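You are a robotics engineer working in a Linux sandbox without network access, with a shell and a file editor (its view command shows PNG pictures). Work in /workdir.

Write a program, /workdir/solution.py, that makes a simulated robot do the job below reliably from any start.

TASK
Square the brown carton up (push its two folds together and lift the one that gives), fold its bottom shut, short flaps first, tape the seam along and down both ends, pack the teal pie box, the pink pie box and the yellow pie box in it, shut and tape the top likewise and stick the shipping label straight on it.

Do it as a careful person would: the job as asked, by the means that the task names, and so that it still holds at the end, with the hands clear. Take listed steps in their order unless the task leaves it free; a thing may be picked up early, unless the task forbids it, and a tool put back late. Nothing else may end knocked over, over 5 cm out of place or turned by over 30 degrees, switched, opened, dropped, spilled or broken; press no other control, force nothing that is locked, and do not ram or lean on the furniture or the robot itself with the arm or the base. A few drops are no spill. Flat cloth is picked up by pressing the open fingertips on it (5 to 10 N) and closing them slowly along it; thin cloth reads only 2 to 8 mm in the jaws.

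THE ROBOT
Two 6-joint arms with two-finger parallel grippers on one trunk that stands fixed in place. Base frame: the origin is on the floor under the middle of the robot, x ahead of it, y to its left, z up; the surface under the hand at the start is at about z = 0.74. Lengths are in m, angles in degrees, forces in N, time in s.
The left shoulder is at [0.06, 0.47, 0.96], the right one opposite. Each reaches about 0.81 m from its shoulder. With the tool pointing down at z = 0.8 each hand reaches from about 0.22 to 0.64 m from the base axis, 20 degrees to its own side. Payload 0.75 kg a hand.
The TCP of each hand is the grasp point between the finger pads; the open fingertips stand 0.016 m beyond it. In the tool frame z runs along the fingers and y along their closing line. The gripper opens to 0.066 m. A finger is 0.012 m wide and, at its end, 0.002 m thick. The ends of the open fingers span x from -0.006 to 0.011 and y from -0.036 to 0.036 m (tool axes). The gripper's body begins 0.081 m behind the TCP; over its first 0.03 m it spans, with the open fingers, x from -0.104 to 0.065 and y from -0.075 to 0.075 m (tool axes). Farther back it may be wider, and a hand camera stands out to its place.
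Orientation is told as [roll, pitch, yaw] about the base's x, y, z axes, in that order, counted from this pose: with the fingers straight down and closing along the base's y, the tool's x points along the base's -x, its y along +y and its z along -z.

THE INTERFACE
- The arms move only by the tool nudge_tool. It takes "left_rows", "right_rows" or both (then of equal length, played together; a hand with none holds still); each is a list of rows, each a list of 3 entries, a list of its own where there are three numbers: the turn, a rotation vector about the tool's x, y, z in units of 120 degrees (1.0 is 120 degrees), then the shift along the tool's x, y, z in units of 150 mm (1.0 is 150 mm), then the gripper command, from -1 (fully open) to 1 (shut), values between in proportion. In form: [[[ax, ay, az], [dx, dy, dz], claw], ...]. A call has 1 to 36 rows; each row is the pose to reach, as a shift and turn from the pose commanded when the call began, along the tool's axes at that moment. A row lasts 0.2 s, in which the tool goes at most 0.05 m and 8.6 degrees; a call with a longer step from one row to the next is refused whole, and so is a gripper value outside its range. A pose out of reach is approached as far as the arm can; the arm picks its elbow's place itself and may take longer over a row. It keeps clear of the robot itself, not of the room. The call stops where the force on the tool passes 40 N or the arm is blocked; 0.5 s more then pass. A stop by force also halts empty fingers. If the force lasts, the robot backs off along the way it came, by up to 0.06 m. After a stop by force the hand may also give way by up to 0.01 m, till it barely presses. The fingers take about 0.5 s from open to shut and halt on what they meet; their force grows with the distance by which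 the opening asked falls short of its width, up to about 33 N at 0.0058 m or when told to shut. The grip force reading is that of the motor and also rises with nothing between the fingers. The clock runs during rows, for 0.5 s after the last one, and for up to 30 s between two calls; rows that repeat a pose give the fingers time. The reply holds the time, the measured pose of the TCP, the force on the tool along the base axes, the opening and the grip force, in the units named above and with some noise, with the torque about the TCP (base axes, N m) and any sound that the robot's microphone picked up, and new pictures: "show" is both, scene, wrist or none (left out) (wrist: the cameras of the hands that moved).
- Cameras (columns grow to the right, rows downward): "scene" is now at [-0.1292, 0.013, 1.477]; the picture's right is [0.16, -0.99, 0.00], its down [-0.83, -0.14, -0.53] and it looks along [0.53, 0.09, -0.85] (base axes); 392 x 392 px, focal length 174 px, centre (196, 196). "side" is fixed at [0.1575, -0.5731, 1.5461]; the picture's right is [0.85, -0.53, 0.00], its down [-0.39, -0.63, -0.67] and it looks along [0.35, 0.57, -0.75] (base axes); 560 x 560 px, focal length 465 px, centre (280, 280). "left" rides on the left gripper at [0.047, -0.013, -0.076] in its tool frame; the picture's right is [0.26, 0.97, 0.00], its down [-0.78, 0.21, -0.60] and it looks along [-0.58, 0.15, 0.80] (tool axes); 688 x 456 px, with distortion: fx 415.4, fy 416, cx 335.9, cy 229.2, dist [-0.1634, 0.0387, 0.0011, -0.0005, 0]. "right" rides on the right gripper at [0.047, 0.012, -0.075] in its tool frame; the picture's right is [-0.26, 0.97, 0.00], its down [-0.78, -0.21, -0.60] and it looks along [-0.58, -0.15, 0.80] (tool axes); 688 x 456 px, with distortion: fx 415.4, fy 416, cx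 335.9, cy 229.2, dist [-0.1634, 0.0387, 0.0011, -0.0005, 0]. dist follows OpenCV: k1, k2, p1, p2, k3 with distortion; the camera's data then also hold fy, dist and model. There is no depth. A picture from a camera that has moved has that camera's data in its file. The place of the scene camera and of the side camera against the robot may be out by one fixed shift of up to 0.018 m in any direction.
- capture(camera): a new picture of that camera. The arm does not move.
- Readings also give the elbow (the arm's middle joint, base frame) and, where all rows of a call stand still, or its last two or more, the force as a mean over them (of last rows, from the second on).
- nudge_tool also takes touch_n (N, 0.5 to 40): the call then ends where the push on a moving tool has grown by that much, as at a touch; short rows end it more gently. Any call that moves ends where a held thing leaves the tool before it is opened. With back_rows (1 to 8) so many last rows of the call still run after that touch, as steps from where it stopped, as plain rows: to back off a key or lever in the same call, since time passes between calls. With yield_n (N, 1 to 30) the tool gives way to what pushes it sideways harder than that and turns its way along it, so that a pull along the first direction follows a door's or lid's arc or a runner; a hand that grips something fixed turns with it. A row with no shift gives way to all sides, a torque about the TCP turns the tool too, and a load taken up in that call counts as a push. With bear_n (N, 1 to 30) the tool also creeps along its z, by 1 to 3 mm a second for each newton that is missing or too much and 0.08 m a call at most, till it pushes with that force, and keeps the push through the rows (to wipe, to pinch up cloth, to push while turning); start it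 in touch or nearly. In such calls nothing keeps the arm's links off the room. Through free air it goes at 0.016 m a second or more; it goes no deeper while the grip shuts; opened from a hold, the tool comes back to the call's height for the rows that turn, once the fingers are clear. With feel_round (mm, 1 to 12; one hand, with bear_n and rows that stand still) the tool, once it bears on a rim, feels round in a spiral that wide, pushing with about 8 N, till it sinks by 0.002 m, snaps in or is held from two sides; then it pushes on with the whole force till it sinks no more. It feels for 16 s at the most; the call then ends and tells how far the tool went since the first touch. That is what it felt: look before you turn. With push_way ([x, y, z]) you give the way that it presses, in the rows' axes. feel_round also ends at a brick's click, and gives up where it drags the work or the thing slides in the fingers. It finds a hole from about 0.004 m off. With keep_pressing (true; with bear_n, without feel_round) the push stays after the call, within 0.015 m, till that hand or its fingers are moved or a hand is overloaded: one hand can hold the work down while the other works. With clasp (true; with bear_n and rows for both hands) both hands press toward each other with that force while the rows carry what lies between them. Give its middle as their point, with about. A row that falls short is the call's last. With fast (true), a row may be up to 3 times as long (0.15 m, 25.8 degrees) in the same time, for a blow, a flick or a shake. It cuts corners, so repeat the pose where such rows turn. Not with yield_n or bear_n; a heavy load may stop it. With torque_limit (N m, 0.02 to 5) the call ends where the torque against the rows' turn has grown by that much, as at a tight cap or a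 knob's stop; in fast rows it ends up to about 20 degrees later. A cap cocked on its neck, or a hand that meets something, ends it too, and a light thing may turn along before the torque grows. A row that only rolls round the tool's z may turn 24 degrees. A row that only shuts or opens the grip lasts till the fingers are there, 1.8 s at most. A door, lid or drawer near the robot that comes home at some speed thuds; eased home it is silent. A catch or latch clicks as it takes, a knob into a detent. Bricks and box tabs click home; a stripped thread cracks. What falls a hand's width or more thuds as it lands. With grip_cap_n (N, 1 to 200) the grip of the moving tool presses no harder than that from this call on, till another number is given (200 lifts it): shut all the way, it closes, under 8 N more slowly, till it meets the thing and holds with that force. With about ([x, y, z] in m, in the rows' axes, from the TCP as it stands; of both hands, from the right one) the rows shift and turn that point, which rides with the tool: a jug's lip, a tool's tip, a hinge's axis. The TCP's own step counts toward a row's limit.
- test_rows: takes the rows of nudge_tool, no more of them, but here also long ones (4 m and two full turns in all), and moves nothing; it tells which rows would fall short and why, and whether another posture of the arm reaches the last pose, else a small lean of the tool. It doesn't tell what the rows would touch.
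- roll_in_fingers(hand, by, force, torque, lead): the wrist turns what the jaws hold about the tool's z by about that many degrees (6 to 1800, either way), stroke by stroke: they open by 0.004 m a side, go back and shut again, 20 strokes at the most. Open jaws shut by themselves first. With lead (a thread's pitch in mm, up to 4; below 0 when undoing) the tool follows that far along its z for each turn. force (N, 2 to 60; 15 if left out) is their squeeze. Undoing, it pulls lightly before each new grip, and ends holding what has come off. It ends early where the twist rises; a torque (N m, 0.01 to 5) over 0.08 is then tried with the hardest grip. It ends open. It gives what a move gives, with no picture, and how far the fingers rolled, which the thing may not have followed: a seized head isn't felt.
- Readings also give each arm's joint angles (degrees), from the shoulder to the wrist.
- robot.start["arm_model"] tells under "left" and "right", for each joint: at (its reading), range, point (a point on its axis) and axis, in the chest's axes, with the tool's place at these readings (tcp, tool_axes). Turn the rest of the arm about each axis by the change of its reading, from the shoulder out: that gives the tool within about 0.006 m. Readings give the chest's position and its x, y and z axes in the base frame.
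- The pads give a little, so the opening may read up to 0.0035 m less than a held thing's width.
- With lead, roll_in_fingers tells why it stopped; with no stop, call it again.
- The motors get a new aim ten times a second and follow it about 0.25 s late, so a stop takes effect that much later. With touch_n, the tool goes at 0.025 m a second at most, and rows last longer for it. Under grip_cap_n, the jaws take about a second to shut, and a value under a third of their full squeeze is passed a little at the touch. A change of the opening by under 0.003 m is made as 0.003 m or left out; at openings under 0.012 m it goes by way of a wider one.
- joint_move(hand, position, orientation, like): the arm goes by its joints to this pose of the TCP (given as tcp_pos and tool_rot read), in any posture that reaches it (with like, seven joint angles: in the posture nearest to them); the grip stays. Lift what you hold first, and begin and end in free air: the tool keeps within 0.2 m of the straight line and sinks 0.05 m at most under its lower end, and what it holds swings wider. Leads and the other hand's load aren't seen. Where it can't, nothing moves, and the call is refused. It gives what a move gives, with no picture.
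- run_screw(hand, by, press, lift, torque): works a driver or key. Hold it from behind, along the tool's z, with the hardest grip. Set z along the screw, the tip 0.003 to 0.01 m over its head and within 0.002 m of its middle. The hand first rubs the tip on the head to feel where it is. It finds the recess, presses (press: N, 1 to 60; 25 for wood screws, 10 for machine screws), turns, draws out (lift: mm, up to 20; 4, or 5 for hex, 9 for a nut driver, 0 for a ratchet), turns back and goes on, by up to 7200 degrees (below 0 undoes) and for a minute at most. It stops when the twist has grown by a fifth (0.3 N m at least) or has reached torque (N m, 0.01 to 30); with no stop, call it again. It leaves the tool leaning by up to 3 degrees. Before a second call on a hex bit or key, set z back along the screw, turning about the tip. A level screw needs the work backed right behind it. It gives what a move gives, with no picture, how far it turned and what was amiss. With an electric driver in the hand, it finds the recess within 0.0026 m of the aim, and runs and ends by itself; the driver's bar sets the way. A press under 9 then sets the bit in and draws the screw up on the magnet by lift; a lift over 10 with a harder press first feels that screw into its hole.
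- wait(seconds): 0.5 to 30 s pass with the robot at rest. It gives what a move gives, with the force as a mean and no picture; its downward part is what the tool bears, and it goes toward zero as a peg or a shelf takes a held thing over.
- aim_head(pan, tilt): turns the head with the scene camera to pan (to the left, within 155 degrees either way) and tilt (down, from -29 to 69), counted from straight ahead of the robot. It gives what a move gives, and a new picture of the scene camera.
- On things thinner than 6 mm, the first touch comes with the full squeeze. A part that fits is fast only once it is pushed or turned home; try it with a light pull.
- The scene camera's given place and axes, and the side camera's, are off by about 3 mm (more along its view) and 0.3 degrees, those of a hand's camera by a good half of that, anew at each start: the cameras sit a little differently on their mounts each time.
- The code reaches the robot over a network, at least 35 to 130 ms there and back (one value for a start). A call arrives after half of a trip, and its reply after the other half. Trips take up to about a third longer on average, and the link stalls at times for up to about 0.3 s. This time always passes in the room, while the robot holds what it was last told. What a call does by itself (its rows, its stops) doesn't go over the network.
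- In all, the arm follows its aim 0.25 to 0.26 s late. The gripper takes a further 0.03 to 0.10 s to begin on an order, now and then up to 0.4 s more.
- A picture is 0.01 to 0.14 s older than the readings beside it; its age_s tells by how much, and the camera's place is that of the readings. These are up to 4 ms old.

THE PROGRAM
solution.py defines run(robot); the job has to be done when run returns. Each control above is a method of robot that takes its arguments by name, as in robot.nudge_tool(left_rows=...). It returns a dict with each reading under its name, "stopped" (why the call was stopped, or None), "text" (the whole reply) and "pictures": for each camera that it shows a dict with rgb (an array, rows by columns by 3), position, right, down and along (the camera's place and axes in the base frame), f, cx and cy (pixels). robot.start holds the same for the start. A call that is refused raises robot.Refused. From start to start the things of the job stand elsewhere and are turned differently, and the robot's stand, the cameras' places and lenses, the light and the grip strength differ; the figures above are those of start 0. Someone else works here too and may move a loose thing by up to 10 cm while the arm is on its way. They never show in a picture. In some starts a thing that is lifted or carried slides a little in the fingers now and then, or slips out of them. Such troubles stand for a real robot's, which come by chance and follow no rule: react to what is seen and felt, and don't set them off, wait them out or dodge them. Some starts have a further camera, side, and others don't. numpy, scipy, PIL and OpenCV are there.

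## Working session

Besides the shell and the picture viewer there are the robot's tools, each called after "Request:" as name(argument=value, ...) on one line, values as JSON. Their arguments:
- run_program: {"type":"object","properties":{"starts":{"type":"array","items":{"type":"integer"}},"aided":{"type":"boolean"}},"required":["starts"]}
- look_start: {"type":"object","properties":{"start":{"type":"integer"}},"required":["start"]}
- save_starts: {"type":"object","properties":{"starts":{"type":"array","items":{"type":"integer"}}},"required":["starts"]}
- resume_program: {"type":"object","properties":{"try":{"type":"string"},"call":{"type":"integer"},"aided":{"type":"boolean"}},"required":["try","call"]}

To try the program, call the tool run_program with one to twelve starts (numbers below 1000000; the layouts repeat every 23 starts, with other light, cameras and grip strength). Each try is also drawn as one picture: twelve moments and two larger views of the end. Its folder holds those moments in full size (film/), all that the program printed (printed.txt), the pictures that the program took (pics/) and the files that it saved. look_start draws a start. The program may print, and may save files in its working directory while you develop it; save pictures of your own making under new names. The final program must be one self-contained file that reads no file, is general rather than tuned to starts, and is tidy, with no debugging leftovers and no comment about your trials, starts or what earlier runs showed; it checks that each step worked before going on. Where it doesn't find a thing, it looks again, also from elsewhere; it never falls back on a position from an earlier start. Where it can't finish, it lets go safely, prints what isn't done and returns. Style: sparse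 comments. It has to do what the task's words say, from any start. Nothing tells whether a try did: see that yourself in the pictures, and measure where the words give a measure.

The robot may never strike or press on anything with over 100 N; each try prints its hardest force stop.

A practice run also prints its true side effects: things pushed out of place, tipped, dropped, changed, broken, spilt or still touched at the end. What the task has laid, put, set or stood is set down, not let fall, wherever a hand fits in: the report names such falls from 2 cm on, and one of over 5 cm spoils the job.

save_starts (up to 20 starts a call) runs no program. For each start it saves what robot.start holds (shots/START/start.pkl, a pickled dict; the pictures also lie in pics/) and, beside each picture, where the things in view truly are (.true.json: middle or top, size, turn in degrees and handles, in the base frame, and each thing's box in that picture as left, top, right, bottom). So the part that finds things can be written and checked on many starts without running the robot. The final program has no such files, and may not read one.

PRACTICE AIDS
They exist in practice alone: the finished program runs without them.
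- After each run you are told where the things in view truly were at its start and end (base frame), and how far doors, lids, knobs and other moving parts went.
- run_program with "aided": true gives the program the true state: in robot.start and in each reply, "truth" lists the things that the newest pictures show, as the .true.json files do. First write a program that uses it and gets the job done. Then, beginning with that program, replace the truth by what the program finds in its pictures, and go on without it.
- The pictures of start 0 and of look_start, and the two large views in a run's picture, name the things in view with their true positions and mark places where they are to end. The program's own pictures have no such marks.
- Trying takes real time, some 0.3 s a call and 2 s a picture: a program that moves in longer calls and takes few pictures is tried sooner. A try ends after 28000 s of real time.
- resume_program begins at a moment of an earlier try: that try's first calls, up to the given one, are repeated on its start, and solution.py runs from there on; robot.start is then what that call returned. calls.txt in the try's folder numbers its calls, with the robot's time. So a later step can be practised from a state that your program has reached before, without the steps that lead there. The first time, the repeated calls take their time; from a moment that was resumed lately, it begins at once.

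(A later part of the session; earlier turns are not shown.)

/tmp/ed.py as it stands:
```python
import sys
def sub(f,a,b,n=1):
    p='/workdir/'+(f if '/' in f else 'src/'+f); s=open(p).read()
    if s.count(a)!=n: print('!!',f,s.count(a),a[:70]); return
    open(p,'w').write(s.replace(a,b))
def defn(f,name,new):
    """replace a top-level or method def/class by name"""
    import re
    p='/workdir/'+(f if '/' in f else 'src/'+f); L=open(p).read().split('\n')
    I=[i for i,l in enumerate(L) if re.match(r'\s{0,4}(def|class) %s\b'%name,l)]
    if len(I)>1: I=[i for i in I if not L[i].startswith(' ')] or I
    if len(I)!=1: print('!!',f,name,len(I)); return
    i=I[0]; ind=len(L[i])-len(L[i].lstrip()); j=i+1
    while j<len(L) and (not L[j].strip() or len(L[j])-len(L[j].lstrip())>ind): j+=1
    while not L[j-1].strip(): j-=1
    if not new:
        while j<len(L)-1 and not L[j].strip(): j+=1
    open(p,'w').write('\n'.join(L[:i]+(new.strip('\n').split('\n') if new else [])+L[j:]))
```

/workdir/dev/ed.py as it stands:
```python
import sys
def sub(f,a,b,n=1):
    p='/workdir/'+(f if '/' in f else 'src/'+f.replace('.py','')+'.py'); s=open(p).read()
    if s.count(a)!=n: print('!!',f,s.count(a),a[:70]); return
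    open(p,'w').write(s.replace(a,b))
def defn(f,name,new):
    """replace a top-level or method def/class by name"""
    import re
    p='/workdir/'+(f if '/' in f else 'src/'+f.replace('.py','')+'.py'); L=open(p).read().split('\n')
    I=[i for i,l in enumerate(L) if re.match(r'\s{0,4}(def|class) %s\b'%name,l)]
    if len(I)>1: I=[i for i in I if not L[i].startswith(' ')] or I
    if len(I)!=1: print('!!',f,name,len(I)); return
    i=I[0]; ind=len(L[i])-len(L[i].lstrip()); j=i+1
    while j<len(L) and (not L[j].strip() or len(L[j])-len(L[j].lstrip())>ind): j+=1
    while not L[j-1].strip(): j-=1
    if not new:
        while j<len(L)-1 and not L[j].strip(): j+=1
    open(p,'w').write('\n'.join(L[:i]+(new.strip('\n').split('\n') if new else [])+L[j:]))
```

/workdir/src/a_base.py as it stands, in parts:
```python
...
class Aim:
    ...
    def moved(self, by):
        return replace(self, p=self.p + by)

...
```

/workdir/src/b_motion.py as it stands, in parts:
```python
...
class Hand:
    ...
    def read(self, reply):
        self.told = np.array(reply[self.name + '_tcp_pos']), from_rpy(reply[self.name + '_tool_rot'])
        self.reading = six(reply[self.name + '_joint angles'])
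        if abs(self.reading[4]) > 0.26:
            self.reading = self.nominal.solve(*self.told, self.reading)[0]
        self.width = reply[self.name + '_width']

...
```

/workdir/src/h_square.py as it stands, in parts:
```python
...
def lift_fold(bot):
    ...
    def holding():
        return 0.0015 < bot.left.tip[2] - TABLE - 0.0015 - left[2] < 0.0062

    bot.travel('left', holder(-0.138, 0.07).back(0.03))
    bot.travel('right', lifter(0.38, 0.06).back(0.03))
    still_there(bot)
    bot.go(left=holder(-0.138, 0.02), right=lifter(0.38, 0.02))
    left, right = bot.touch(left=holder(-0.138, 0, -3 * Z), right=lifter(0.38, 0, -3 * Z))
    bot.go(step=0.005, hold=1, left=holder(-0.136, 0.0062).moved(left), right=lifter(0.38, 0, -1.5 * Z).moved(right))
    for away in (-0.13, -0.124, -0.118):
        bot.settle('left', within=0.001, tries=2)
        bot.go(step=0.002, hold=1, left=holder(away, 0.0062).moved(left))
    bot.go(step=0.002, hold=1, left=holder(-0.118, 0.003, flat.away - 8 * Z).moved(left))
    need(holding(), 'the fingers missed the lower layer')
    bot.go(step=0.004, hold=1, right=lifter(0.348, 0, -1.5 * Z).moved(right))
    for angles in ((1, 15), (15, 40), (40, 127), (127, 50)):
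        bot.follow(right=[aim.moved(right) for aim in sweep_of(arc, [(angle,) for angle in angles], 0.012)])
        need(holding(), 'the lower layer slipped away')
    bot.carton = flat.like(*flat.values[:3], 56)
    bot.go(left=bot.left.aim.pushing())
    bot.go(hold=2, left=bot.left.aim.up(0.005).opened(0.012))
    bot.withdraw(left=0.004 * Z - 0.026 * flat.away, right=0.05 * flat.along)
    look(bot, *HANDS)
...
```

```bash
cd /workdir && grep -H "TROUBLE" runs/08[0-589]*/log.txt | sed 's/runs.//; s/.log.txt//' | cut -c1-130 | grep -v "start27"; for d in runs/08[589]*; do echo -n "$(basename $d | cut -c10-) "; grep -m2 "touch {'l'.*'r'" $d/log.txt | tail -1 | sed 's/.*touch//' | tr -d '\n'; echo -n "; "; done; awk '$1>=80 && $1<=92' runs/089_start31/moves.txt | cut -c1-100;  awk '$1>=115 && $1<=125' runs/089_start31/moves.txt | cut -c1-100
```

```text
080_start0:c543 TROUBLE shut_tape2 a move was stopped: stopped in row 3 (left hand): the force on the tool passed its limit at 40 
080_start1:c545 TROUBLE shut_tape2 a move was stopped: stopped in row 3 (left hand): the force on the tool passed its limit at 40 
080_start10:c571 TROUBLE shut_tape2 a move was stopped: stopped in row 3 (left hand): the force on the tool passed its limit at 40
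080_start10:c714 TROUBLE shut_tape2 the tape is not complete [1969]
080_start10:c808 TROUBLE shut_tape2 the tape is not complete [1969]
080_start3:c327 TROUBLE shut_tape the tape is not complete [1969]
080_start3:c565 TROUBLE open_for_packing the carton has been moved [2183, 2144, 1295]
080_start3:c776 TROUBLE shut_tape2 the tape is not complete [1969]
080_start4:c340 TROUBLE shut_tape the tape is not complete [1969]
080_start4:c431 TROUBLE shut_tape the tape is not complete [1969]
080_start4:c545 TROUBLE shut_tape the tape is not complete [1969]
080_start6:c319 TROUBLE shut_tape the tape is not complete [1969]
080_start6:c580 TROUBLE open_for_packing a move was stopped: stopped in row 1 (left hand): the held thing left the tool; the comma
080_start7:c315 TROUBLE shut_tape the tape is not complete [1969]
080_start7:c408 TROUBLE shut_tape the tape is not complete [1969]
080_start7:c520 TROUBLE shut_tape the tape is not complete [1969]
080_start9:c324 TROUBLE shut_tape the tape is not complete [1969]
080_start9:c374 GUN TROUBLE a move was stopped: stopped in row 3 (right hand): the force on the tool passed its limit at 40 N (t
080_start9:c381 TROUBLE shut_tape a move was stopped: stopped in row 3 (right hand): the force on the tool passed its limit at 40 
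080_start9:c438 GUN TROUBLE a move was stopped: stopped in row 3 (right hand): the force on the tool passed its limit at 40 N (t
080_start9:c445 TROUBLE shut_tape a move was stopped: stopped in row 3 (right hand): the force on the tool passed its limit at 40 
081_start10:c335 TROUBLE shut_tape the tape is not complete [1974]
081_start3:c336 TROUBLE shut_tape the tape is not complete [1974]
081_start9:c337 TROUBLE shut_tape the tape is not complete [1974]
083_start4:c316 TROUBLE shut_tape the tape is not complete [1969]
083_start9:c319 TROUBLE shut_tape the tape is not complete [1969]
085_start11:c406 TROUBLE open_for_packing the pink pie box has been moved [2185, 2142, 2102]
085_start16:c166 TROUBLE bottom_shorts a move was stopped: stopped in row 11 (left hand): the force on the tool passed its limit a
085_start16:c291 TROUBLE shut_tape the flaps did not shut [1958, 1771]
085_start16:c477 TROUBLE open_for_packing a short flap leans into the carton [2182, 2011]
085_start22:c566 GUN TROUBLE a move was stopped: stopped in row 11 (right hand): the held thing left the tool; the commanded pose
085_start22:c576 GUN TROUBLE the tape gun was not found
085_start22:c585 GUN TROUBLE the tape gun was not found
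085_start22:c585 TROUBLE shut_tape2 the tape gun was not found [1964, 1891, 1891, 1889]
085_start22:c634 GUN TROUBLE the tape gun was not found
085_start22:c643 GUN TROUBLE the tape gun was not found
085_start22:c652 GUN TROUBLE the tape gun was not found
085_start22:c652 TROUBLE shut_tape2 the tape gun was not found [1964, 1891, 1891, 1889]
085_start22:c700 GUN TROUBLE the tape gun was not found
085_start22:c709 GUN TROUBLE the tape gun was not found
085_start22:c718 GUN TROUBLE the tape gun was not found
085_start22:c718 TROUBLE shut_tape2 the tape gun was not found [1964, 1891, 1891, 1889]
088_start30:c644 TROUBLE stick_label a move was stopped: stopped in row 5 (left hand): the force on the tool passed its limit at 4
088_start30:c669 TROUBLE stick_label a hand met something on its way [2414, 2350]
088_start32:c388 TROUBLE open_for_packing the teal pie box has been moved [2305, 2262, 2222]
088_start33:c432 TROUBLE open_for_packing the pink pie box has been moved [2305, 2262, 2222]
088_start45:c434 TROUBLE open_for_packing a move was stopped: stopped in row 1 (left hand): the held thing left the tool; the comm
089_start28:c415 TROUBLE open_for_packing the pink pie box has been moved [2333, 2290, 2250]
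089_start31:c92 TROUBLE square_up the fingers missed the lower layer [1538, 1472]
089_start31:c455 TROUBLE open_for_packing the pink pie box has been moved [2333, 2290, 2250]
089_start40:c91 TROUBLE square_up a move was stopped: stopped in row 10 (right hand): the force on the tool passed its limit at 40
089_start40:c460 TROUBLE open_for_packing the pink pie box has been moved [2333, 2290, 2250]
11  {'l': 2.4, 'r': 1.5}; 12  {'l': 3.1, 'r': 1.4}; 13  {'l': 2.0, 'r': 1.9}; 14  {'l': 3.7, 'r': 2.2}; 16  {'l': 3.2, 'r': 2.3}; 18  {'l': 1.7, 'r': 1.8}; 21  {'l': 2.9, 'r': 1.1}; 22  {'l': 2.2, 'r': 1.9}; 26  {'l': 1.9, 'r': 2.1}; 27  {'l': 0.0, 'r': -0.6}; 29  {'l': 2.4, 'r': 2.1}; 30  {'l': 3.0, 'r': 1.8}; 32  {'l': 3.3, 'r': 1.5}; 33  {'l': 1.1, 'r': 1.6}; 39  {'l': 3.0, 'r': 2.1}; 45  {'l': 3.2, 'r': 1.7}; 24  {'l': 3.1, 'r': 1.4}; 28  {'l': 4.1, 'r': 1.3}; 31  {'l': 3.4, 'r': 1.7}; 37  {'l': 0.9, 'r': 0.1}; 40  {'l': 3.4, 'r': 1.1}; 42  {'l': 2.0, 'r': 2.0}; 50  {'l': 3.4, 'r': 1.5}; 53  {'l': 2.7, 'r': 1.9}; 80 [1465] l [0.3256, -0.0931, 0.782] F[-2.0, 12.2, 3.1] w0.0000 q78,62,56,121,-60,13 r [0.4392, -0.3
81 [1058] l [0.3236, -0.0916, 0.757] F[-4.9, 17.0, 12.7] w0.0000 q79,65,56,120,-58,15 r [0.4395, -0.
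82 [1467] l [0.325, -0.091, 0.7614] F[2.5, -10.0, -5.7] w0.0000 q78,64,56,120,-58,14 r [0.4393, -0.3
83 [1538, 1469, 475] l [0.3265, -0.0903, 0.7633] F[3.2, -15.1, -6.8] w0.0000 q78,64,56,120,-58,15
84 [1538, 1469, 475] l [0.3263, -0.0919, 0.7619] F[-0.8, 6.0, 1.1] w0.0000 q78,64,57,120,-58,15
85 [1470] l [0.3317, -0.0918, 0.7642] F[-2.6, 12.9, 3.3] w0.0000 q78,64,56,120,-58,14
86 [1538, 1469, 475] l [0.3331, -0.0909, 0.763] F[-2.7, 12.3, 3.7] w0.0000 q78,64,56,120,-58,14
87 [1538, 1469, 475] l [0.334, -0.0932, 0.7633] F[-2.7, 13.1, 4.1] w0.0000 q78,64,55,120,-58,13
88 [1470] l [0.3403, -0.0943, 0.7643] F[-2.9, 12.7, 3.5] w0.0000 q77,65,53,121,-58,12
89 [1538, 1469, 475] l [0.3398, -0.0958, 0.7627] F[1.2, -6.7, -5.3] w0.0000 q77,65,53,120,-58,12
90 [1538, 1469, 475] l [0.339, -0.0909, 0.7636] F[1.8, -5.7, -5.2] w0.0000 q77,64,56,120,-57,13
91 [1470] l [0.3434, -0.0941, 0.7668] F[-4.1, 11.7, 6.3] w0.0000 q77,64,54,120,-57,13
92 [1471] l [0.3455, -0.0956, 0.7666] F[-5.8, 11.7, 20.9] w0.0000 q76,65,54,120,-57,12
115 [1465] l [0.3329, -0.0917, 0.7817] F[-3.4, 11.3, 2.6] w0.0000 q78,62,57,121,-58,12 r [0.4051, -0
116 [1058] l [0.3322, -0.0899, 0.7567] F[-6.6, 18.4, 12.0] w0.0000 q78,64,56,119,-58,15 r [0.4061, -
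117 [1467] l [0.3324, -0.0904, 0.7614] F[2.1, -14.7, -6.4] w0.0000 q78,64,56,120,-58,14 r [0.4053, -
118 [1538, 1469, 475] l [0.3331, -0.0912, 0.7623] F[-1.7, 11.4, 2.2] w0.0000 q78,64,56,120,-58,13
119 [1538, 1469, 475] l [0.3333, -0.0928, 0.7641] F[-2.9, 12.3, 3.9] w0.0000 q78,64,56,120,-58,13
120 [1470] l [0.3385, -0.0942, 0.7641] F[-3.1, 13.4, 3.5] w0.0000 q77,65,54,120,-58,12
121 [1538, 1469, 475] l [0.3401, -0.094, 0.765] F[0.8, -4.0, -4.2] w0.0000 q77,65,54,120,-58,12
122 [1538, 1469, 475] l [0.3401, -0.0938, 0.7647] F[2.7, -13.1, -4.9] w0.0000 q77,65,54,120,-58,13
123 [1470] l [0.3464, -0.0917, 0.7612] F[-3.4, 9.0, 3.8] w0.0000 q76,65,54,120,-57,12
124 [1538, 1469, 475] l [0.3462, -0.0929, 0.7634] F[-3.2, 13.4, 4.0] w0.0000 q76,65,54,120,-57,12
125 [1538, 1469, 475] l [0.3458, -0.0911, 0.7611] F[1.7, -4.8, 0.0] w0.0000 q76,65,54,120,-57,12
```

```bash
cd /workdir && python3 - <<'E'
exec(open('/workdir/dev/ed.py').read())
sub('h_square','right=lifter(0.38, 0, -1.5 * Z).moved(right))','right=lifter(0.38, 0.001).moved(right))')
sub('h_square','right=lifter(0.348, 0, -1.5 * Z).moved(right))','right=lifter(0.348, 0.001).moved(right))')
E
cat src/j_tape.py
```

```text
# ---------------------------------------------------------------- taping

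ROLLER = 0.012


class Grip:
    """How the gun sits in the right hand: the fingers' pitch, and the TCP's place along and over the handle."""

    def __init__(self, pitch=55, along=-0.191, over=-0.002):
        self.values = pitch, along, over
        self.R, self.p = from_rpy((0, -pitch, 0)) @ about(Z, 180), np.array([along, 0.033, over])

    def parts(self, aim):
        axes = aim.R @ self.R.T
        return gun_parts(aim.p - axes @ self.p, axes.T)

    def load(self, hand):
        outline = np.concatenate([*gun_parts(ZERO, np.eye(3)), box((-ROLLER, ROLLER), (-ROLLER, 0.03), (-0.026, 0.026))])
        hand.carry(4.5, (outline - self.p) @ self.R, ([-0.13, 0.045, 0] - self.p) @ self.R, -self.p @ self.R)

    def rolling(self, carton, along, height, lean, F=ZERO):
        """The roller's middle over the seam, with the handle leaning ahead."""
        forward, ahead = -Z * cos(lean) - carton.a * sin(lean), carton.a * cos(lean) - Z * sin(lean)
        axes = np.column_stack([forward, -ahead, -carton.far])
        return Aim(carton.at(along, 0, height) + axes @ self.p, axes @ self.R, 0, F)


def on_gun(gun, along, z=GUN_LEVEL):
    """A point on the line of the lying gun's handle."""
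    return np.r_[gun[:2], z] + about(Z, gun[2]) @ [along, 0.033, 0]


def on_handle(gun, roll, lean, along=-0.189, over=0.0):
    R = about(Z, gun[2]) @ about(X, roll) @ from_rpy((0, -lean, 0)) @ about(Z, 180)
    return Aim(on_gun(gun, along, GUN_LEVEL + over), R, 0.04)


def handle_tilts(bot, gun):
    """The fingers' tilts across and along the handle that keep the wrist off its limits and its straight posture."""
    def merit(tilts):
        aim = on_handle(gun, *tilts)
        ease = bot.right.ease([aim.back(by) for by in (0.08, 0.04, 0)] + [aim.up(by) for by in (0.04, 0.08, 0.12)])
        return min(ease, 0.46) - 0.003 * tilts[0] + 0.004 * tilts[1]

    return max(((roll, lean) for roll in (-12, -6, 0, 6, 12) for lean in (25, 20, 15, 10)), key=merit)


def holds_gun(bot):
    return bot.right.w == 0 and 0.017 < bot.right.width < 0.032


def take_gun(bot):
    """Lifts the gun with a grip that lets its nose swing down, which keeps the wrist bent while taping."""
    for _ in range(3):
        find_gun(bot)
        tilts = handle_tilts(bot, bot.gun)
        aim = on_handle(bot.gun, *tilts)
        bot.travel('right', aim.back(0.1).opened(0.066), [aim.back(0.05), aim, aim.up(0.04), aim.up(0.08), aim.up(0.12)])
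        closer = fit(lying_gun, bot.gun, (0.006, 0.006, 2), [bot.view('right')], BROWN, (0.012, 0.006, 0.003))
        if closer.match > 0.4:
            bot.gun = closer.values
            break
    else:
        raise Trouble('the tape gun was not seen from close by')
    aim = on_handle(bot.gun, *tilts)
    bot.go(right=aim.back(0.05))
    bot.go(step=0.015, hold=1, right=aim)
    bot.settle('right', within=0.002)
    bot.grip('right', 0, 4, grip_cap_n=19)
    need(holds_gun(bot), 'the fingers missed the handle of the tape gun')
    if bot.gun_home is None:
        bot.gun_home = bot.gun
    del bot.things['gun']
    Grip().load(bot.right)
    bot.go(step=0.012, hold=4, right=bot.right.aim.up(0.15))
    bot.grip('right', 0, 2, grip_cap_n=200)


def measure_grip(bot):
    """The cameras tell where the gun has come to rest in the fingers."""
    views = [bot.view('right'), bot.view('scene')]
    views[0].hidden *= 0
    found = fit(lambda values: Grip(*values).parts(bot.right.now), Grip().values, (8, 0.008, 0.006), views, RED,
                (0.03, 0.015, 0.008, 0.004, 0.002))
    pitch, _, over = found.values
    need(found.match > 0.35 and 40 < pitch < 62 and abs(over) < 0.01, 'the tape gun sits badly in the fingers')
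    return Grip(*found.values)


def handle_ends(view):
    """The two ends of the gun's handle, or None if the view doesn't show all of it."""
    count, blobs = cv2.connectedComponents(grown(~grown(view.share(HANDLE) < HANDLE.share, 3), 3).astype(np.uint8))
    for blob in (blobs == i for i in range(1, count)):
        pixels = np.argwhere(blob)[:, ::-1]
        hull = cv2.convexHull(view.on(pixels, GUN_LEVEL)[:, :2].astype(np.float32))
        middle, sizes, angle = cv2.minAreaRect(hull)
        whole = view.inside(pixels).all() and not view.hidden[grown(blob, 2)].any()
        if whole and 0.085 < max(sizes) < 0.2 and 0.015 < min(sizes) < 0.05 and cv2.contourArea(hull) > 0.83 * np.prod(sizes):
            half = heading(angle + 90 * np.argmax(sizes)) * max(sizes) / 2
            return np.r_[middle, GUN_LEVEL] - half, np.r_[middle, GUN_LEVEL] + half


def find_fallen_gun(bot):
    """The end of the gun's handle, its yaw and the side that its roll lies on: 1 as it should, -1, or 0 if on edge."""
    for x, y in product((0.4, 0.54, 0.3), (-0.5, -0.36, -0.62, -0.22, -0.05)):
        bot.face('right', np.array([x, y, GUN_LEVEL]), 0.44)
        ends = handle_ends(bot.view('right'))
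        if ends:
            bot.face('right', np.mean(ends, axis=0), 0.44)
            view = bot.view('right')
            ends = handle_ends(view)
        if ends:
            break
    else:
        raise Trouble('the fallen tape gun was not found')
    coloured = (view.share(RED) > RED.share) > grown(view.silhouette(view.ahead(bot.carton.parts())), 5)
    spots = view.on(np.argwhere(coloured)[:, ::-1], TABLE + 0.055)

    def roll(end, other):
        along, across = np.inner(level(bearing(other - end))[:2], spots - end)
        return across[(abs(along - 0.2) < 0.05) & (abs(across) < 0.1)]

    end, other = max((ends, ends[::-1]), key=lambda pair: len(roll(*pair)))
    need(len(roll(end, other)) > 200, 'the roll of the fallen tape gun was not seen')
    right, left = np.percentile(roll(end, other), (2, 98))
    return end, bearing(other - end), int(np.sign(left + right)) * (max(left, -right) > 0.06)


def by_handle_end(nose, yaw, side, rise, lean, roll=0):
    """The hand near the end of the handle, which rises from the nose that rests on the table."""
    R = about(heading(yaw), roll) @ leaning(lean, yaw, True, side)
    return Aim(nose + 0.262 * (Z * sin(rise) - heading(yaw) * cos(rise)), R, 0)


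def topple_gun(bot, end, yaw):
    roll = end + 0.18 * heading(yaw) + 0.047 * Z
    way = heading(nearest(yaw + 90, bearing(on_gun(bot.gun_home, -0.1) - roll), 180))
    aim = tip(roll, leaning(20, bearing(roll - bot.right.arm.shoulder), True), 0)
    bot.travel('right', aim.moved(0.08 * (Z - way)))
    bot.go(step=0.015, right=aim.moved(-0.08 * way))
    bot.go(step=0.008, right=aim.moved(0.03 * way))
    bot.go(right=bot.right.aim.up(0.1))


def carry_home(bot, end, yaw, side):
    """Raises the fallen gun on its nose, carries it hanging and lays it down right side up."""
    hand, home = bot.right, bot.gun_home
    nose = np.r_[(end + 0.3065 * heading(yaw))[:2], TABLE + 0.004]
    rising = partial(by_handle_end, nose, yaw, side)

    def lift(roll, lean):
        first = 4.5 + 1.5 * side, lean, roll
        return [rising(*first)] + sweep_of(rising, [first, (75, 20, roll)], 0.012)

    def merit(way):
        room = clearance(hand.balls(hand.posture(way[0])), bot.obstacles('table'))
        return sum(map(hand.reaches, way[::4])) + min(room, 0.03) * 30 + min(hand.ease(way), 0.4)

    way = max((lift(*tilts) for tilts in product((0, 12, -12, 24, -24), (0, 15, -15, 30, -30))), key=merit)
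    bot.travel('right', way[0].back(0.08).opened(0.05), way)
    bot.go(step=0.015, hold=1, right=way[0].opened(0.05))
    bot.settle('right', within=0.003)
    bot.grip('right', 0, 4, grip_cap_n=200)
    need(holds_gun(bot), 'the fingers missed the handle of the fallen tape gun')
    hand.carry(2)
    bot.follow(right=way)
    hand.carry(3.5, box((-0.1, 0.1), (-0.1, 0.1), (-0.27, -0.1)) @ way[-1].R, -0.1 * Z @ way[-1].R)
    bot.go(step=0.012, right=way[-1].up(0.06))
    lying = partial(by_handle_end, on_gun(home, 0.012, TABLE + 0.004), home[2], 1)
    way = sweep_of(lying, [(75, 35), (45, 15), (6.5, -5)], 0.012)
    bot.travel('right', way[0].up(0.06), way)
    bot.go(step=0.008, right=way[0])
    hand.carry(2)
    bot.follow(right=way)
    hand.carry()
    bot.grip('right', 0.045)
    bot.go(right=hand.aim.back(0.08))


def note_gun_home(bot):
    bot.gun, bot.things['gun'], bot.gun_home = bot.gun_home, gun_blocks(bot.gun_home), None


def recover_gun(bot):
    """Lays a gun that has slipped out of the fingers back in its place."""
    home = bot.gun_home
    for _ in range(4):
        end, yaw, side = find_fallen_gun(bot)
        if side == 1 and abs(nearest(yaw - home[2], 0)) < 15 and norm(end + 0.15 * heading(yaw) - on_gun(home, -0.1445)) < 0.03:
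            return note_gun_home(bot)
        if side:
            carry_home(bot, end, yaw, side)
        else:
            topple_gun(bot, end, yaw)
    raise Trouble('the tape gun is not back in its place')


def return_gun(bot, grip=Grip()):
    """Lays the gun where it was taken from; it comes down nose first and levels itself in the fingers."""
    hand, home = bot.right, bot.gun_home
    if not holds_gun(bot):
        return bot.release('right')
    roll, lean = handle_tilts(bot, home)
    aim = on_handle(home, roll, lean + 3, *grip.values[1:]).opened(0)
    bot.travel('right', aim.up(0.16), [aim.up(0.08), aim.up(0.04), aim, aim.back(0.04), aim.back(0.08)])
    bot.go(step=0.02, right=aim.up(0.13))
    hand.weight = 2
    bot.go(step=0.008, right=aim.up(0.02))
    hand.carry()
    bot.go(step=0.005, hold=1, right=aim.up(0.003))
    bot.grip('right', 0.04)
    bot.go(right=hand.aim.back(0.08))
    note_gun_home(bot)


def fetch_gun(bot, tries=3):
    """Brings the gun over the carton while the left hand stays where it is; returns how it sits in the fingers."""
    course = [Grip().rolling(bot.carton, *key)
              for key in ((-0.14, 0.035, 0), (-0.12, -0.05, -12), (0, 0.015, 10), (0.12, -0.05, 60))]
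    holding = bot.left.aim
    try:
        take_gun(bot)
        bot.travel('right', course[0], course)
        bot.settle('right', limit=0.03)
        return measure_grip(bot)
    except Trouble as trouble:
        return_gun(bot)
        need(tries > 1 and bot.gun_home is None, str(trouble))
        bot.go(left=holding)
        return fetch_gun(bot, tries - 1)


def steadying(carton, down=0.0):
    return tip(carton.at(0.03, 0.058, 0.005), leaning(48, carton.yaw + 102, True), 0.05, -down * Z)


def run_tape(bot, grip):
    """Rolls up one end, along the seam and down the other end; the corners are rounded in the air."""
    carton = bot.carton
    wall, top = LONG / 2 + BOARD + ROLLER, BOARD / 2 + ROLLER
    roller = partial(grip.rolling, carton)

    def roll_end(end, start, stop, lean):
        """The gun twists in the fingers as it is pressed on; the wrist makes up for that."""
        force, holding = -4.4 * end * carton.a, bot.left.aim
        first, last = (roller(end * wall, height, lean, force) for height in (start, stop))
        twist = spin(np.copysign(0.07, np.cross(first.R[:, 2], first.R @ bot.right.point) @ force))
        first, last = (replace(aim, R=aim.R @ twist) for aim in (first, last))
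        low = first.up(-0.008)
        bot.go(step=0.015, right=low.pushing().moved(0.022 * end * carton.a))
        bot.settle('right', limit=0.03)
        bot.go(step=0.004, hold=1, right=low.pushing(0.3 * force), left=holding.pushing(holding.F - 0.5 * force))
        [inward] = bot.touch(right=low.up(-bot.right.beyond(first)[2]))
        bot.go(step=0.004, hold=2, right=last.moved(inward))
        bot.go(turn=3, hold=1, right=roller(end * (wall + 0.005), stop, lean), left=holding)

    bot.go(right=roller(-wall - 0.02, -0.01, -5))
    leans = [lean for lean in (-12, -9, -6) if bot.right.reaches(roller(-wall - 0.005, -0.008, lean), 0.3)]
    roll_end(-1, -0.054, -0.008, min(leans, default=-3))
    bot.go(step=0.008, right=roller(-wall - 0.006, top + 0.014, 0))
    bot.go(step=0.008, right=roller(-0.097, top + 0.012, 0))
    bot.settle('right', limit=0.03)
    [down] = bot.touch(right=roller(-0.097, top, 0, -5 * Z))
    force = 0.4 * carton.a - 5.3 * Z
    bot.go(step=0.006, turn=3, right=roller(0, top, 10, force).moved(down))
    bot.withdraw(0.015, left=0.015 * Z)
    bot.go(left=steadying(carton).up(0.03))
    bot.go(left=steadying(carton))
    bot.go(hold=1, left=steadying(carton, 10))
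    bot.go(step=0.006, hold=1, right=roller(0.098, top, 10, force).moved(down))
    bot.go(right=roller(0.1, top + 0.008, 10).moved(down))
    bot.go(step=0.008, turn=5, right=roller(wall + 0.014, top + 0.006, 58).moved(down))
    roll_end(1, -0.014, -0.06, 62)
    away = [(0.005, -0.06, 62), (0.015, -0.058, 55), (0.03, -0.056, 40), (0.055, -0.04, 30), (0.07, 0, 25),
            (0.07, 0.04, 25), (0.04, 0.09, 20)]
    bot.follow(right=sweep_of(lambda out, *rest: roller(wall + out, *rest), away, 0.01, 3))
    bot.withdraw(0.03, left=0.02 * Z)
    bot.go(left=bot.left.aim.moved(0.06 * Z + 0.12 * heading(carton.yaw - 60)), right=roller(0.05, 0.13, 10))


def taped(bot):
    """Looks whether the tape holds the flaps and runs along the whole seam and down both ends."""
    views = look(bot, *HANDS)
    carton = bot.carton
    if max(carton.flaps[FAR], carton.flaps[NEAR]) < 75:
        return False
    bot.face('right', carton.at(-LONG / 2, 0, -0.03), 0.25, 70, 32)
    views.append(bot.view('right'))
    spots = [(carton.at(along, 0, BOARD / 2), Z) for along in np.linspace(-0.093, 0.093, 19)]
    spots += [(carton.at(end * (LONG / 2 + BOARD), 0, -down), end * carton.a)
              for end in (-1, 1) for down in (0.014, 0.028, 0.042)]
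    if not all(any(view.stripe(TAPE, *spot, carton.far) for view in views) for spot in spots):
        return False
    bot.carton = carton.with_flaps(90, 90, 90, 90)
    return True


def shut_and_tape(bot):
    if not bot.carton.shut:
        shut_long_flaps(bot)
    elif taped(bot):
        return
    else:
        hold_flaps(bot)
        look(bot, 'right')
    grip = fetch_gun(bot)
    grip.load(bot.right)
    try:
        still_there(bot)
        run_tape(bot, grip)
    finally:
        return_gun(bot, grip)
    need(taped(bot), 'the tape is not complete')
```

```bash
cd /workdir && cat src/i_fold.py src/k_pack.py
```

```text
# ---------------------------------------------------------------- folding the flaps

WORK = 0.397, -0.114, 150
FOLDED = 30
CLASP_LEVEL = TABLE + 0.088


def short_push(carton, end, angle, far, lean, side, gap=0.0, force=0.0, radius=None):
    """The shut fingers on the outside of a short flap: end is 1 for the left one and -1 for the right one."""
    out = carton.a * end
    edge, normal = flap_axes(out, angle)
    radius = radius or np.interp(angle, (50, 100, 135), (0.064, 0.045, 0.035))
    hinge = carton.at(end * LONG / 2 - far * cos(carton.corner), far, -0.004)
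    R = about(-carton.a, side) @ leaning(np.interp(angle, (0, 60, 130), lean), bearing(-out), flip=-end)
    return tip(hinge + edge * radius + normal * (BOARD + 0.002 + gap), R, 0, -normal * force)


def squared_about(carton, side):
    """The carton with right corners and its far or near wall left in place."""
    return carton.like(*carton.at(-side * SHORT / 2 * cos(carton.corner))[:2], carton.yaw, 90)


def fold_left_short(bot):
    """The right hand holds the far wall while the left one squares the corners and folds the left flap."""
    carton = bot.carton
    square = squared_about(carton, 1)
    pinch(bot, 'right', flap_pinch(carton, 1, along=-0.05, lean=-16))
    hold = bot.right.aim

    def push(angle, far=0.058, **how):
        return short_push(square, 1, angle, far, (35, 28, 16), 24, **how)

    start = push(0, -0.055, gap=0.02 + SHORT * max(0, cos(carton.corner)), radius=0.01)
    bot.travel('left', start.up(0.1), [push(angle) for angle in range(0, 140, 20)])
    bot.go(left=start)
    bot.go(step=0.008, hold=1, left=push(0, -0.055, gap=-0.003, force=0.5, radius=0.01))
    bot.go(left=push(0, -0.055, gap=0.025, radius=0.01))
    bot.go(left=push(0, gap=0.025))
    bot.settle('left')
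    bot.go(step=0.008, left=push(0))
    angles = np.arange(2, 137, 4)
    bot.follow(left=[push(angle, force=2) for angle in angles],
               right=[hold.pushing(square.a * np.interp(angle, (0, 10, 100, 130), (0, 2, 2, 0))) for angle in angles])
    bot.follow(left=[push(angle) for angle in range(130, 45, -8)], right=[hold])
    bot.carton = square.with_flaps(left=66)
    bot.withdraw(0.04, left=0.04 * square.a - 0.02 * square.far + 0.04 * Z)
    let_go(bot, 'right')
    look(bot, *HANDS)


def fold_right_short(bot):
    """The left hand holds the near wall while the right one folds the right flap."""
    carton = bot.carton
    pinch(bot, 'left', flap_pinch(carton, -1, along=0.065, lean=30, flip=1))
    hold = bot.left.aim

    def push(angle, **how):
        return short_push(carton, -1, angle, np.interp(angle, (70, 115), (-0.035, 0.015)), (30, 25, 16),
                          np.interp(angle, (70, 120), (0, 12)), **how)

    bot.travel('right', push(0, gap=0.03).up(0.05), [push(angle) for angle in range(0, 130, 20)])
    bot.go(right=push(0, gap=0.03))
    bot.go(step=0.008, right=push(0))
    angles = np.arange(4, 122, 4)
    bot.follow(right=[push(angle, force=min(4, 1 + angle / 4)) for angle in angles],
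               left=[hold.pushing(-carton.a * np.interp(angle, (0, 30, 60, 100), (1, 4.5, 4, 0))) for angle in angles])
    bot.follow(right=[push(angle) for angle in range(116, 40, -8)], left=[hold])
    bot.carton = carton.with_flaps(right=53)
    bot.withdraw(right=ZERO)
    let_go(bot, 'left')
    look(bot, *HANDS)


def fold_bottom_shorts(bot):
    for flap, fold in ((LEFT, fold_left_short), (RIGHT, fold_right_short)):
        if bot.carton.flaps[flap] < FOLDED:
            bot.carton = bot.carton.facing(90)
            if not near_to(bot.carton, upturned(bot), (0.025, 0.025, 12)):
                slide(bot, upturned(bot))
            fold(bot)
            need(bot.carton.flaps[flap] >= FOLDED, 'a short flap did not stay folded')


def fold_top_shorts(bot):
    """Both hands fold the short flaps at once, so that their pushes cancel."""
    carton = bot.carton
    if min(carton.flaps[LEFT], carton.flaps[RIGHT]) >= FOLDED:
        return

    def push(angle, **how):
        sides = {'left': (1, np.interp(angle, (60, 120), (0, 10))), 'right': (-1, np.interp(angle, (60, 120), (20, 10)))}
        return {name: short_push(carton, end, angle, 0, (28, 25, 18), side, **how) for name, (end, side) in sides.items()}

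    def play(steps):
        bot.follow(**{name: [step[name] for step in steps] for name in HANDS})

    for name, aim in push(0, gap=0.025).items():
        bot.travel(name, aim.up(0.05), [push(angle)[name] for angle in range(0, 140, 20)])
    still_there(bot)
    bot.go(**push(0, gap=0.025))
    bot.go(step=0.008, **push(0))
    play([push(angle, force=min(3, 1 + angle / 4)) for angle in range(2, 132, 4)])
    play([push(angle) for angle in range(126, 50, -8)])
    bot.carton = carton.with_flaps(left=66, right=66)
    bot.withdraw(0.08, left=ZERO, right=ZERO)
    look(bot, *HANDS)
    need(min(bot.carton.flaps[LEFT], bot.carton.flaps[RIGHT]) >= FOLDED, 'the short flaps did not stay folded')


def clasp(x, y, z, line, turn, dip, gap=0.0, force=5.0):
    """Both open grippers astride opposite upright edges; line runs from the right hand to the left one."""
    spun = about(heading(line), turn)
    aims = []
    for side in (1, -1):
        out = heading(line) * side
        R = frame(-out * cos(dip) - spun[:, 2] * sin(dip), -spun @ heading(line + 90))
        corner = (-0.004 if R[:, 0] @ out > 0 else 0.006) * min(1, abs(dip) / 9)
        aims.append(tip(np.array([x, y, z]) + out * (0.105 + gap), R, 0.066, -out * force, x=corner))
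    return tuple(aims)


def between_hands(bot, keys, result):
    """Clasps the carton where it stands, carries it through the keys and lets go."""
    carton = bot.carton
    keys = [(carton.x, carton.y, CLASP_LEVEL, carton.yaw - 28, 0, 33), *keys]
    paths = dict(zip(HANDS, zip(*sweep_of(clasp, keys, 0.01, 4))))

    def both(key, gap=0.0, force=0.0):
        return dict(zip(HANDS, clasp(*key, gap, force)))

    for name, aim in both(keys[0], 0.02).items():
        bot.travel(name, aim.up(0.13), paths[name])
    still_there(bot)
    bot.go(**both(keys[0], 0.02))
    bot.go(step=0.015, **both(keys[0], 0.006))
    bot.settle(*HANDS)
    bot.left.firm = bot.right.firm = True
    try:
        bot.go(hold=2, **both(keys[0], force=5))
        bot.follow(**paths)
        bot.go(hold=1, **both(keys[-1]))
    finally:
        bot.left.firm = bot.right.firm = False
    bot.carton = result
    bot.go(**both(keys[-1], 0.05))
    bot.withdraw(0.11, left=ZERO, right=ZERO)
    look(bot, *HANDS, also=[carton])


def bring_to_work(bot):
    """Puts the carton where it is shut, taped and labelled."""
    for _ in range(3):
        carton = bot.carton = bot.carton.facing(WORK[2] - 20)
        folded = max(carton.flaps[FAR], carton.flaps[NEAR]) > FOLDED
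        if near_to(carton, WORK, (0.016, 0.016, 7) if folded else (0.01, 0.01, 5)):
            return
        if folded:
            between_hands(bot, [(*WORK[:2], CLASP_LEVEL, WORK[2] - 28, 0, 33)], carton.like(*WORK))
        else:
            slide(bot, WORK)
    need(near_to(bot.carton, WORK, (0.02, 0.02, 8)), 'the carton could not be slid into place')


def near_sweep(carton, angle, gap=0.0, force=0.0):
    """One finger of the left hand on the near flap; once that is shut, the other one rests on the far flap."""
    w = 0.034
    edge, normal = flap_axes(-carton.far, angle)
    spot = carton.at(0.05, w / 2 - SHORT / 2, 0.004) + edge * (SHORT - w) / 2 + normal * (BOARD + gap)
    return tip(spot, leaning(45, carton.yaw + 180, True, -1), w, -normal * force)


def hold_flaps(bot):
    """The left hand sweeps the near flap shut and stays on both long flaps."""
    carton = bot.carton
    near = min(carton.flaps[NEAR], 89)
    start = near_sweep(carton, near, 0.016)
    bot.travel('left', start.up(0.04), [near_sweep(carton, angle) for angle in range(0, 91, 15)])
    bot.go(step=0.015, left=start)
    bot.settle('left', within=0.003)
    bot.go(step=0.006, left=near_sweep(carton, near))
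    bot.follow(left=[near_sweep(carton, near + (90 - near) * share, force=np.interp(share, (0, 0.33, 1), (1, 4, 7)))
                     for share in np.linspace(0, 1, 18)])
    bot.go(hold=1, left=near_sweep(carton, 90, force=9))
    bot.carton = carton.with_flaps(90, 90, 90, 90)


def shut_long_flaps(bot):
    """Ends with the left hand holding both long flaps down."""
    carton = bot.carton
    far, near = carton.flaps[FAR], carton.flaps[NEAR]

    def twist(angle, down=0.0):
        return flap_pinch(carton, 1, angle, 0.09, 50, F=-down * Z)

    def across_shorts(height, far=0.015, down=0.0):
        R = about(-carton.a, 20) @ leaning(46.5, carton.yaw)
        return tip(carton.at(0.055, far, height), R, 0, -down * Z, x=0.006)

    def on_far_flap(angle, down=0.0):
        edge, normal = flap_axes(carton.far, angle)
        spot = carton.at(-0.04, SHORT / 2) + edge * 0.055 + normal * (BOARD + 0.002)
        return tip(spot, leaning(25, carton.yaw - 20, True), 0, -down * Z)

    pinch(bot, 'left', twist(far), [twist(angle) for angle in range(0, 80, 10)])
    if far < 30:
        bot.travel('right', across_shorts(0.13))
        bot.go(right=across_shorts(0.05))
        bot.go(step=0.008, hold=1, right=across_shorts(-0.005, down=10))
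        bot.follow(left=[twist(angle, 2) for angle in np.linspace(far, 40, 9)])
        bot.go(right=across_shorts(0.02, 0.005))
        bot.go(right=across_shorts(0.11, 0))
    bot.follow(left=[twist(angle, 3) for angle in np.linspace(max(far, 40), 62, 6)])
    bot.carton = carton.with_flaps(62, near, 88, 88)
    bot.travel('right', on_far_flap(62).up(0.04))
    sag = bot.left.beyond(bot.left.aim) * Z
    bot.go(step=0.007, hold=1, right=on_far_flap(62, 3).moved(sag))
    free = twist(62).opened(0.018).moved(sag)
    bot.go(hold=2, left=free)
    bot.go(step=0.012, hold=1, left=free.back(0.05).moved(0.016 * carton.a))
    bot.go(step=0.02, left=bot.left.aim.up(0.08))
    bot.go(step=0.004, hold=1, right=on_far_flap(90, 10))
    need(bot.right.tip[2] < carton.top[2] + 0.017, 'the far flap did not shut')
    bot.carton = carton.with_flaps(90, near, 89, 89)
    look(bot, 'left')
    hold_flaps(bot)
    bot.withdraw(0.03, right=0.02 * Z)
    bot.go(right=bot.right.aim.moved(0.07 * Z + 0.08 * heading(carton.yaw + 130)))
    look(bot, 'right')
    need(bot.carton.shut, 'the flaps did not shut')


# ---------------------------------------------------------------- turning back and packing

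def turn_back(bot):
    """Lifts the carton between both hands and turns it on to its taped bottom."""
    if not bot.carton.inverted:
        return
    carton = bot.carton
    x, y, line = max(0.385, bot.edge + 0.075), -0.11, 100
    keys = [(carton.x, carton.y, TABLE + 0.11, carton.yaw - 28, 0, 30), (x, y, TABLE + 0.19, line, 0, 10),
            (x, y, TABLE + 0.19, line, -90, 0), (x, y, TABLE + 0.19, line, -180, -10),
            (x, y, TABLE + 0.11, line, -180, -35), (x, y, TABLE + 0.087, line, -180, -35)]
    between_hands(bot, keys, Standing(x, y, line - 31, 180 - carton.corner, 0, 0, 0, 0, inverted=False))
    need(not bot.carton.inverted, 'the carton did not turn over')


def packing_place(bot):
    """Near the pie boxes, but with room for the hand that picks them."""
    nearest_pie = min(place[1] for place in bot.pies.values())
    return max(0.345, bot.edge + 0.045), np.clip(nearest_pie - 0.162, -0.056, -0.04), 0


def open_for_packing(bot):
    """Turns the carton across, and bends its right long flap outward to make room for the gripper."""
    find_pies(bot)
    goal = packing_place(bot)
    for _ in range(3):
        bot.carton = bot.carton.facing(0)
        if near_to(bot.carton, goal, (0.012, 0.012, 7)):
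            break
        via = [(goal[0] + 0.01, min(goal[1], -0.1), 0)] if abs(bot.carton.yaw) > 15 else []
        slide(bot, goal, partial(flap_pinch, side=1, along=-0.078), via)
    carton = bot.carton
    if carton.flaps[FAR] > -33:
        bend_flap(bot, -97, -50)
        need(bot.carton.flaps[FAR] <= -33, 'the flap did not stay open')
    if bot.carton.flaps[LEFT] > 6:
        raise_short(bot)
        need(bot.carton.flaps[LEFT] <= 8, 'a short flap leans into the carton')


def raise_short(bot):
    """The right hand holds the far flap while the left one pushes the left short flap back upright."""
    carton = bot.carton

    def push(angle, gap=0.0, force=0.0):
        edge, normal = flap_axes(carton.a, angle)
        spot = carton.at(LONG / 2, -0.01, -0.004) + edge * 0.05 - normal * (0.004 + gap)
        return tip(spot, leaning(30, carton.yaw - 20, True), 0, normal * force)

    pinch(bot, 'right', flap_pinch(carton, 1, along=-0.078))
    start = push(carton.flaps[LEFT], 0.022)
    bot.travel('left', start.back(0.06).up(0.02), [start, push(-25)])
    bot.go(step=0.015, left=start)
    bot.follow(left=[push(angle, force=2) for angle in np.linspace(carton.flaps[LEFT], -24, 12)],
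               right=[bot.right.aim.pushing(-carton.a * force - 2 * Z) for force in (0, 0.7, 1.4, 2)])
    bot.go(step=0.01, left=push(0, 0.02), right=bot.right.aim.pushing())
    bot.carton = carton.with_flaps(left=0)
    bot.withdraw(left=ZERO)
    let_go(bot, 'right')
    look(bot, *HANDS)


def bend_flap(bot, to, rest):
    """The left hand holds the near flap while the right one bends the far flap to an angle and back to its rest."""
    carton = bot.carton
    angles = [(carton.flaps[FAR],), (to,), (rest,)]
    path = sweep_of(lambda angle: flap_pinch(carton, 1, angle, -0.078), angles)
    pinch(bot, 'right', flap_pinch(carton, 1, along=-0.078), path)
    pinch(bot, 'left', flap_pinch(carton, -1, along=0.05, lean=-15), check=False)
    bot.follow(right=path, left=[bot.left.aim.pushing(-2 * Z)])
    bot.carton = carton.with_flaps(far=rest)
    for name in HANDS:
        let_go(bot, name)
    look(bot, *HANDS)


def pie_hold(centre, yaw, tilt=0.0, lean=7, w=0.0):
    """The jaws across a pie box, the camera toward yaw; tilt turns the box about its length."""
    axes = about(heading(yaw), tilt)
    return tip(centre + axes @ (0.003 * Z - 0.003 * heading(yaw)), axes @ leaning(lean, yaw + 180, True), w)


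def holds_pie(bot):
    return bot.left.w == 0 and 0.042 < bot.left.width < 0.052


def sight_pie(bot, colour):
    """Looks at a pie box from close above, and returns the heading of the camera that suits taking it."""
    for _ in range(3):
        place = bot.pies[colour]
        centre = np.r_[place[:2], PIE_LEVEL]

        def merit(yaw):
            aim = pie_hold(centre, yaw, w=0.066)
            free = clearance(bot.left.balls(bot.left.posture(aim)), bot.obstacles('table', 'feeder', *PIES))
            return min(free, 0.012) + 0.1 * min(bot.left.ease([aim]), 0.2) - abs(nearest(yaw, 90) - 90) / 1e5

        yaw = max((place[2], place[2] + 180), key=merit)
        above = pie_hold(centre + 0.12 * Z + 0.04 * heading(yaw), yaw, lean=-8, w=0.066)
        bot.travel('left', above, [pie_hold(centre, yaw)])
        if colour not in note_pies(bot, place, 0.16):
            find_pies(bot)
        elif norm(bot.pies[colour][:2] - place[:2]) < 0.02:
            return yaw
    raise Trouble('the %s pie box was not seen from close by' % colour)


def round_pie(bot, colour, toward):
    """The open fingers on either side of a pie box, set off and tilted as far as its neighbours require."""
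    place = bot.pies[colour]
    centre, yaw = np.r_[place[:2], PIE_LEVEL], nearest(place[2], toward, 180)
    loose = [bot.things[name][0] for name in PIES if name in bot.things]
    firm = bot.obstacles('table', *PIES) + bot.things[colour]

    def grasp(tilt, shift, w):
        return pie_hold(centre + heading(yaw + 90) * shift, yaw, tilt, w=w)

    def merit(how):
        points = gripper_points(grasp(*how))
        return min(clearance((points + 0.013 * Z, 0), loose), clearance((points, 0), firm)) - abs(how[0]) / 1e4

    return grasp(*max(product(range(-15, 16, 5), np.linspace(-0.008, 0.008, 9), (0.054, 0.06, 0.066)), key=merit))


def take_pie(bot, colour):
    toward = sight_pie(bot, colour)
    bot.go(hold=1, left=round_pie(bot, colour, toward).up(0.04).opened(0.066))
    closer = fit(pie_lid, bot.pies[colour], (0.004, 0.004, 2), [bot.view('left')], PIE_TINTS[colour], (0.005, 0.003, 0.002))
    need(closer.match > 0.4, 'the %s pie box has been moved' % colour)
    bot.pies[colour], bot.things[colour] = closer.values, pie_parts(closer.values)
    aim = round_pie(bot, colour, toward)
    bot.go(hold=1, left=aim.back(0.026))
    bot.settle('left', tries=2)
    bot.go(step=0.008, hold=1, left=aim)
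    bot.settle('left', within=0.002, tries=2, limit=0.008)
    bot.grip('left', 0, 5, grip_cap_n=6)
    need(holds_pie(bot), 'the fingers missed the %s pie box' % colour)
    bot.left.carry(1.0, (bot.things.pop(colour)[0] - aim.p) @ aim.R)
    return bot.left.aim


def in_carton(carton, along, far, height, tilt, lean, w=0.0):
    """The left hand's aim for a pie box whose middle is at that height over the table."""
    centre = carton.at(along, far) * [1, 1, 0] + Z * (TABLE + height)
    return pie_hold(centre, carton.yaw + 90, tilt, lean, w)


def way_in(along, height, tilt):
    return [(0, -0.1, 0.215, 0, 18), (0, -0.005, 0.215, 0, 18), (0, 0.004, 0.19, 0, 16), (along, 0.005, 0.12, tilt, 7),
            (along, 0.005, height, tilt, 7)]


def part_pies(bot):
    """Pushes the two boxes in the carton toward its ends."""
    inside, way = partial(in_carton, bot.carton), way_in(-0.004, 0.022, 0)
    bot.travel('left', inside(*way[1]), [inside(*key) for key in way[1:]])
    still_there(bot)
    bot.follow(left=sweep_of(inside, way[1:]))
    bot.settle('left', within=0.003)
    bot.follow(left=[inside(*way[-1], w) for w in np.linspace(0.02, 0.066, 7)])
    for along in (0.013, -0.013, 0):
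        bot.go(step=0.005, hold=1, left=inside(along, *way[-1][1:], 0.066))
    bot.follow(left=sweep_of(partial(inside, w=0.04), way[::-1]))


def pack_pie(bot, colour):
    along, height, tilt = ((0.05, 0.0335, -18), (-0.05, 0.0335, 18), (0, 0.0225, 0))[len(bot.packed)]
    inside, way = partial(in_carton, bot.carton), way_in(along, height + 0.02, tilt)
    taken = take_pie(bot, colour)
    try:
        bot.go(step=0.012, left=taken.up(0.04))
        bot.go(left=taken.up(0.17))
        still_there(bot)
        bot.travel('left', inside(*way[0]), [inside(*key) for key in way])
        bot.follow(left=sweep_of(inside, way[:4]))
        bot.settle('left')
        bot.go(step=0.02, left=inside(*way[4]))
        bot.settle('left')
        bot.go(step=0.007, hold=1, left=inside(along, 0.005, height, tilt, 7))
        need(holds_pie(bot), 'the %s pie box slipped out of the fingers' % colour)
    except Trouble:
        put_pie_back(bot, taken)
        raise
    bot.left.carry()
    bot.grip('left', 0.057)
    bot.follow(left=sweep_of(partial(inside, w=0.057), way[::-1]))


def put_pie_back(bot, taken):
    hand = bot.left
    bot.go(step=0.02, left=hand.aim.up(max(0, TABLE + 0.22 - hand.tip[2])))
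    if holds_pie(bot):
        bot.go(left=taken.up(0.2))
        bot.go(left=taken.up(0.03))
        bot.go(step=0.007, hold=1, left=taken.up(0.002))


def look_inside(bot):
    views, carton = look(bot, *HANDS)[1:], bot.carton
    floor = block(carton.at(0, 0, -HEIGHT), (carton.a, carton.far, Z), (-0.1, 0.1), (-0.07, 0.07), (0, 0.05))
    bot.packed = [colour for colour, tint in PIE_TINTS.items() if sum(view.area(tint, [floor]) for view in views) > 1.5e-4]


def pack_pies(bot):
    for _ in range(5):
        look_inside(bot)
        if len(bot.packed) == len(PIES):
            return
        open_for_packing(bot)
        if len(bot.packed) == 2:
            part_pies(bot)
        pack_pie(bot, next(colour for colour in PIES if colour not in bot.packed))
    raise Trouble('the pie boxes are not all in the carton')


def ready_top(bot):
    """Bends the opened flap back, and turns the carton to where it is shut."""
    carton = bot.carton.facing(0)
    if min(carton.flaps[FAR], carton.flaps[NEAR]) < -25:
        look(bot, *HANDS)
        bot.carton = bot.carton.facing(0)
        bend_flap(bot, 17, -6)
    bot.carton = bot.carton.facing(WORK[2] - 180)
    if not near_to(bot.carton, (*WORK[:2], WORK[2] - 180), (0.03, 0.03, 12)):
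        slide(bot, (*WORK[:2], WORK[2] - 180), partial(flap_pinch, side=1), [(bot.carton.x + 0.015, -0.1, bot.carton.yaw)])
    bring_to_work(bot)
```

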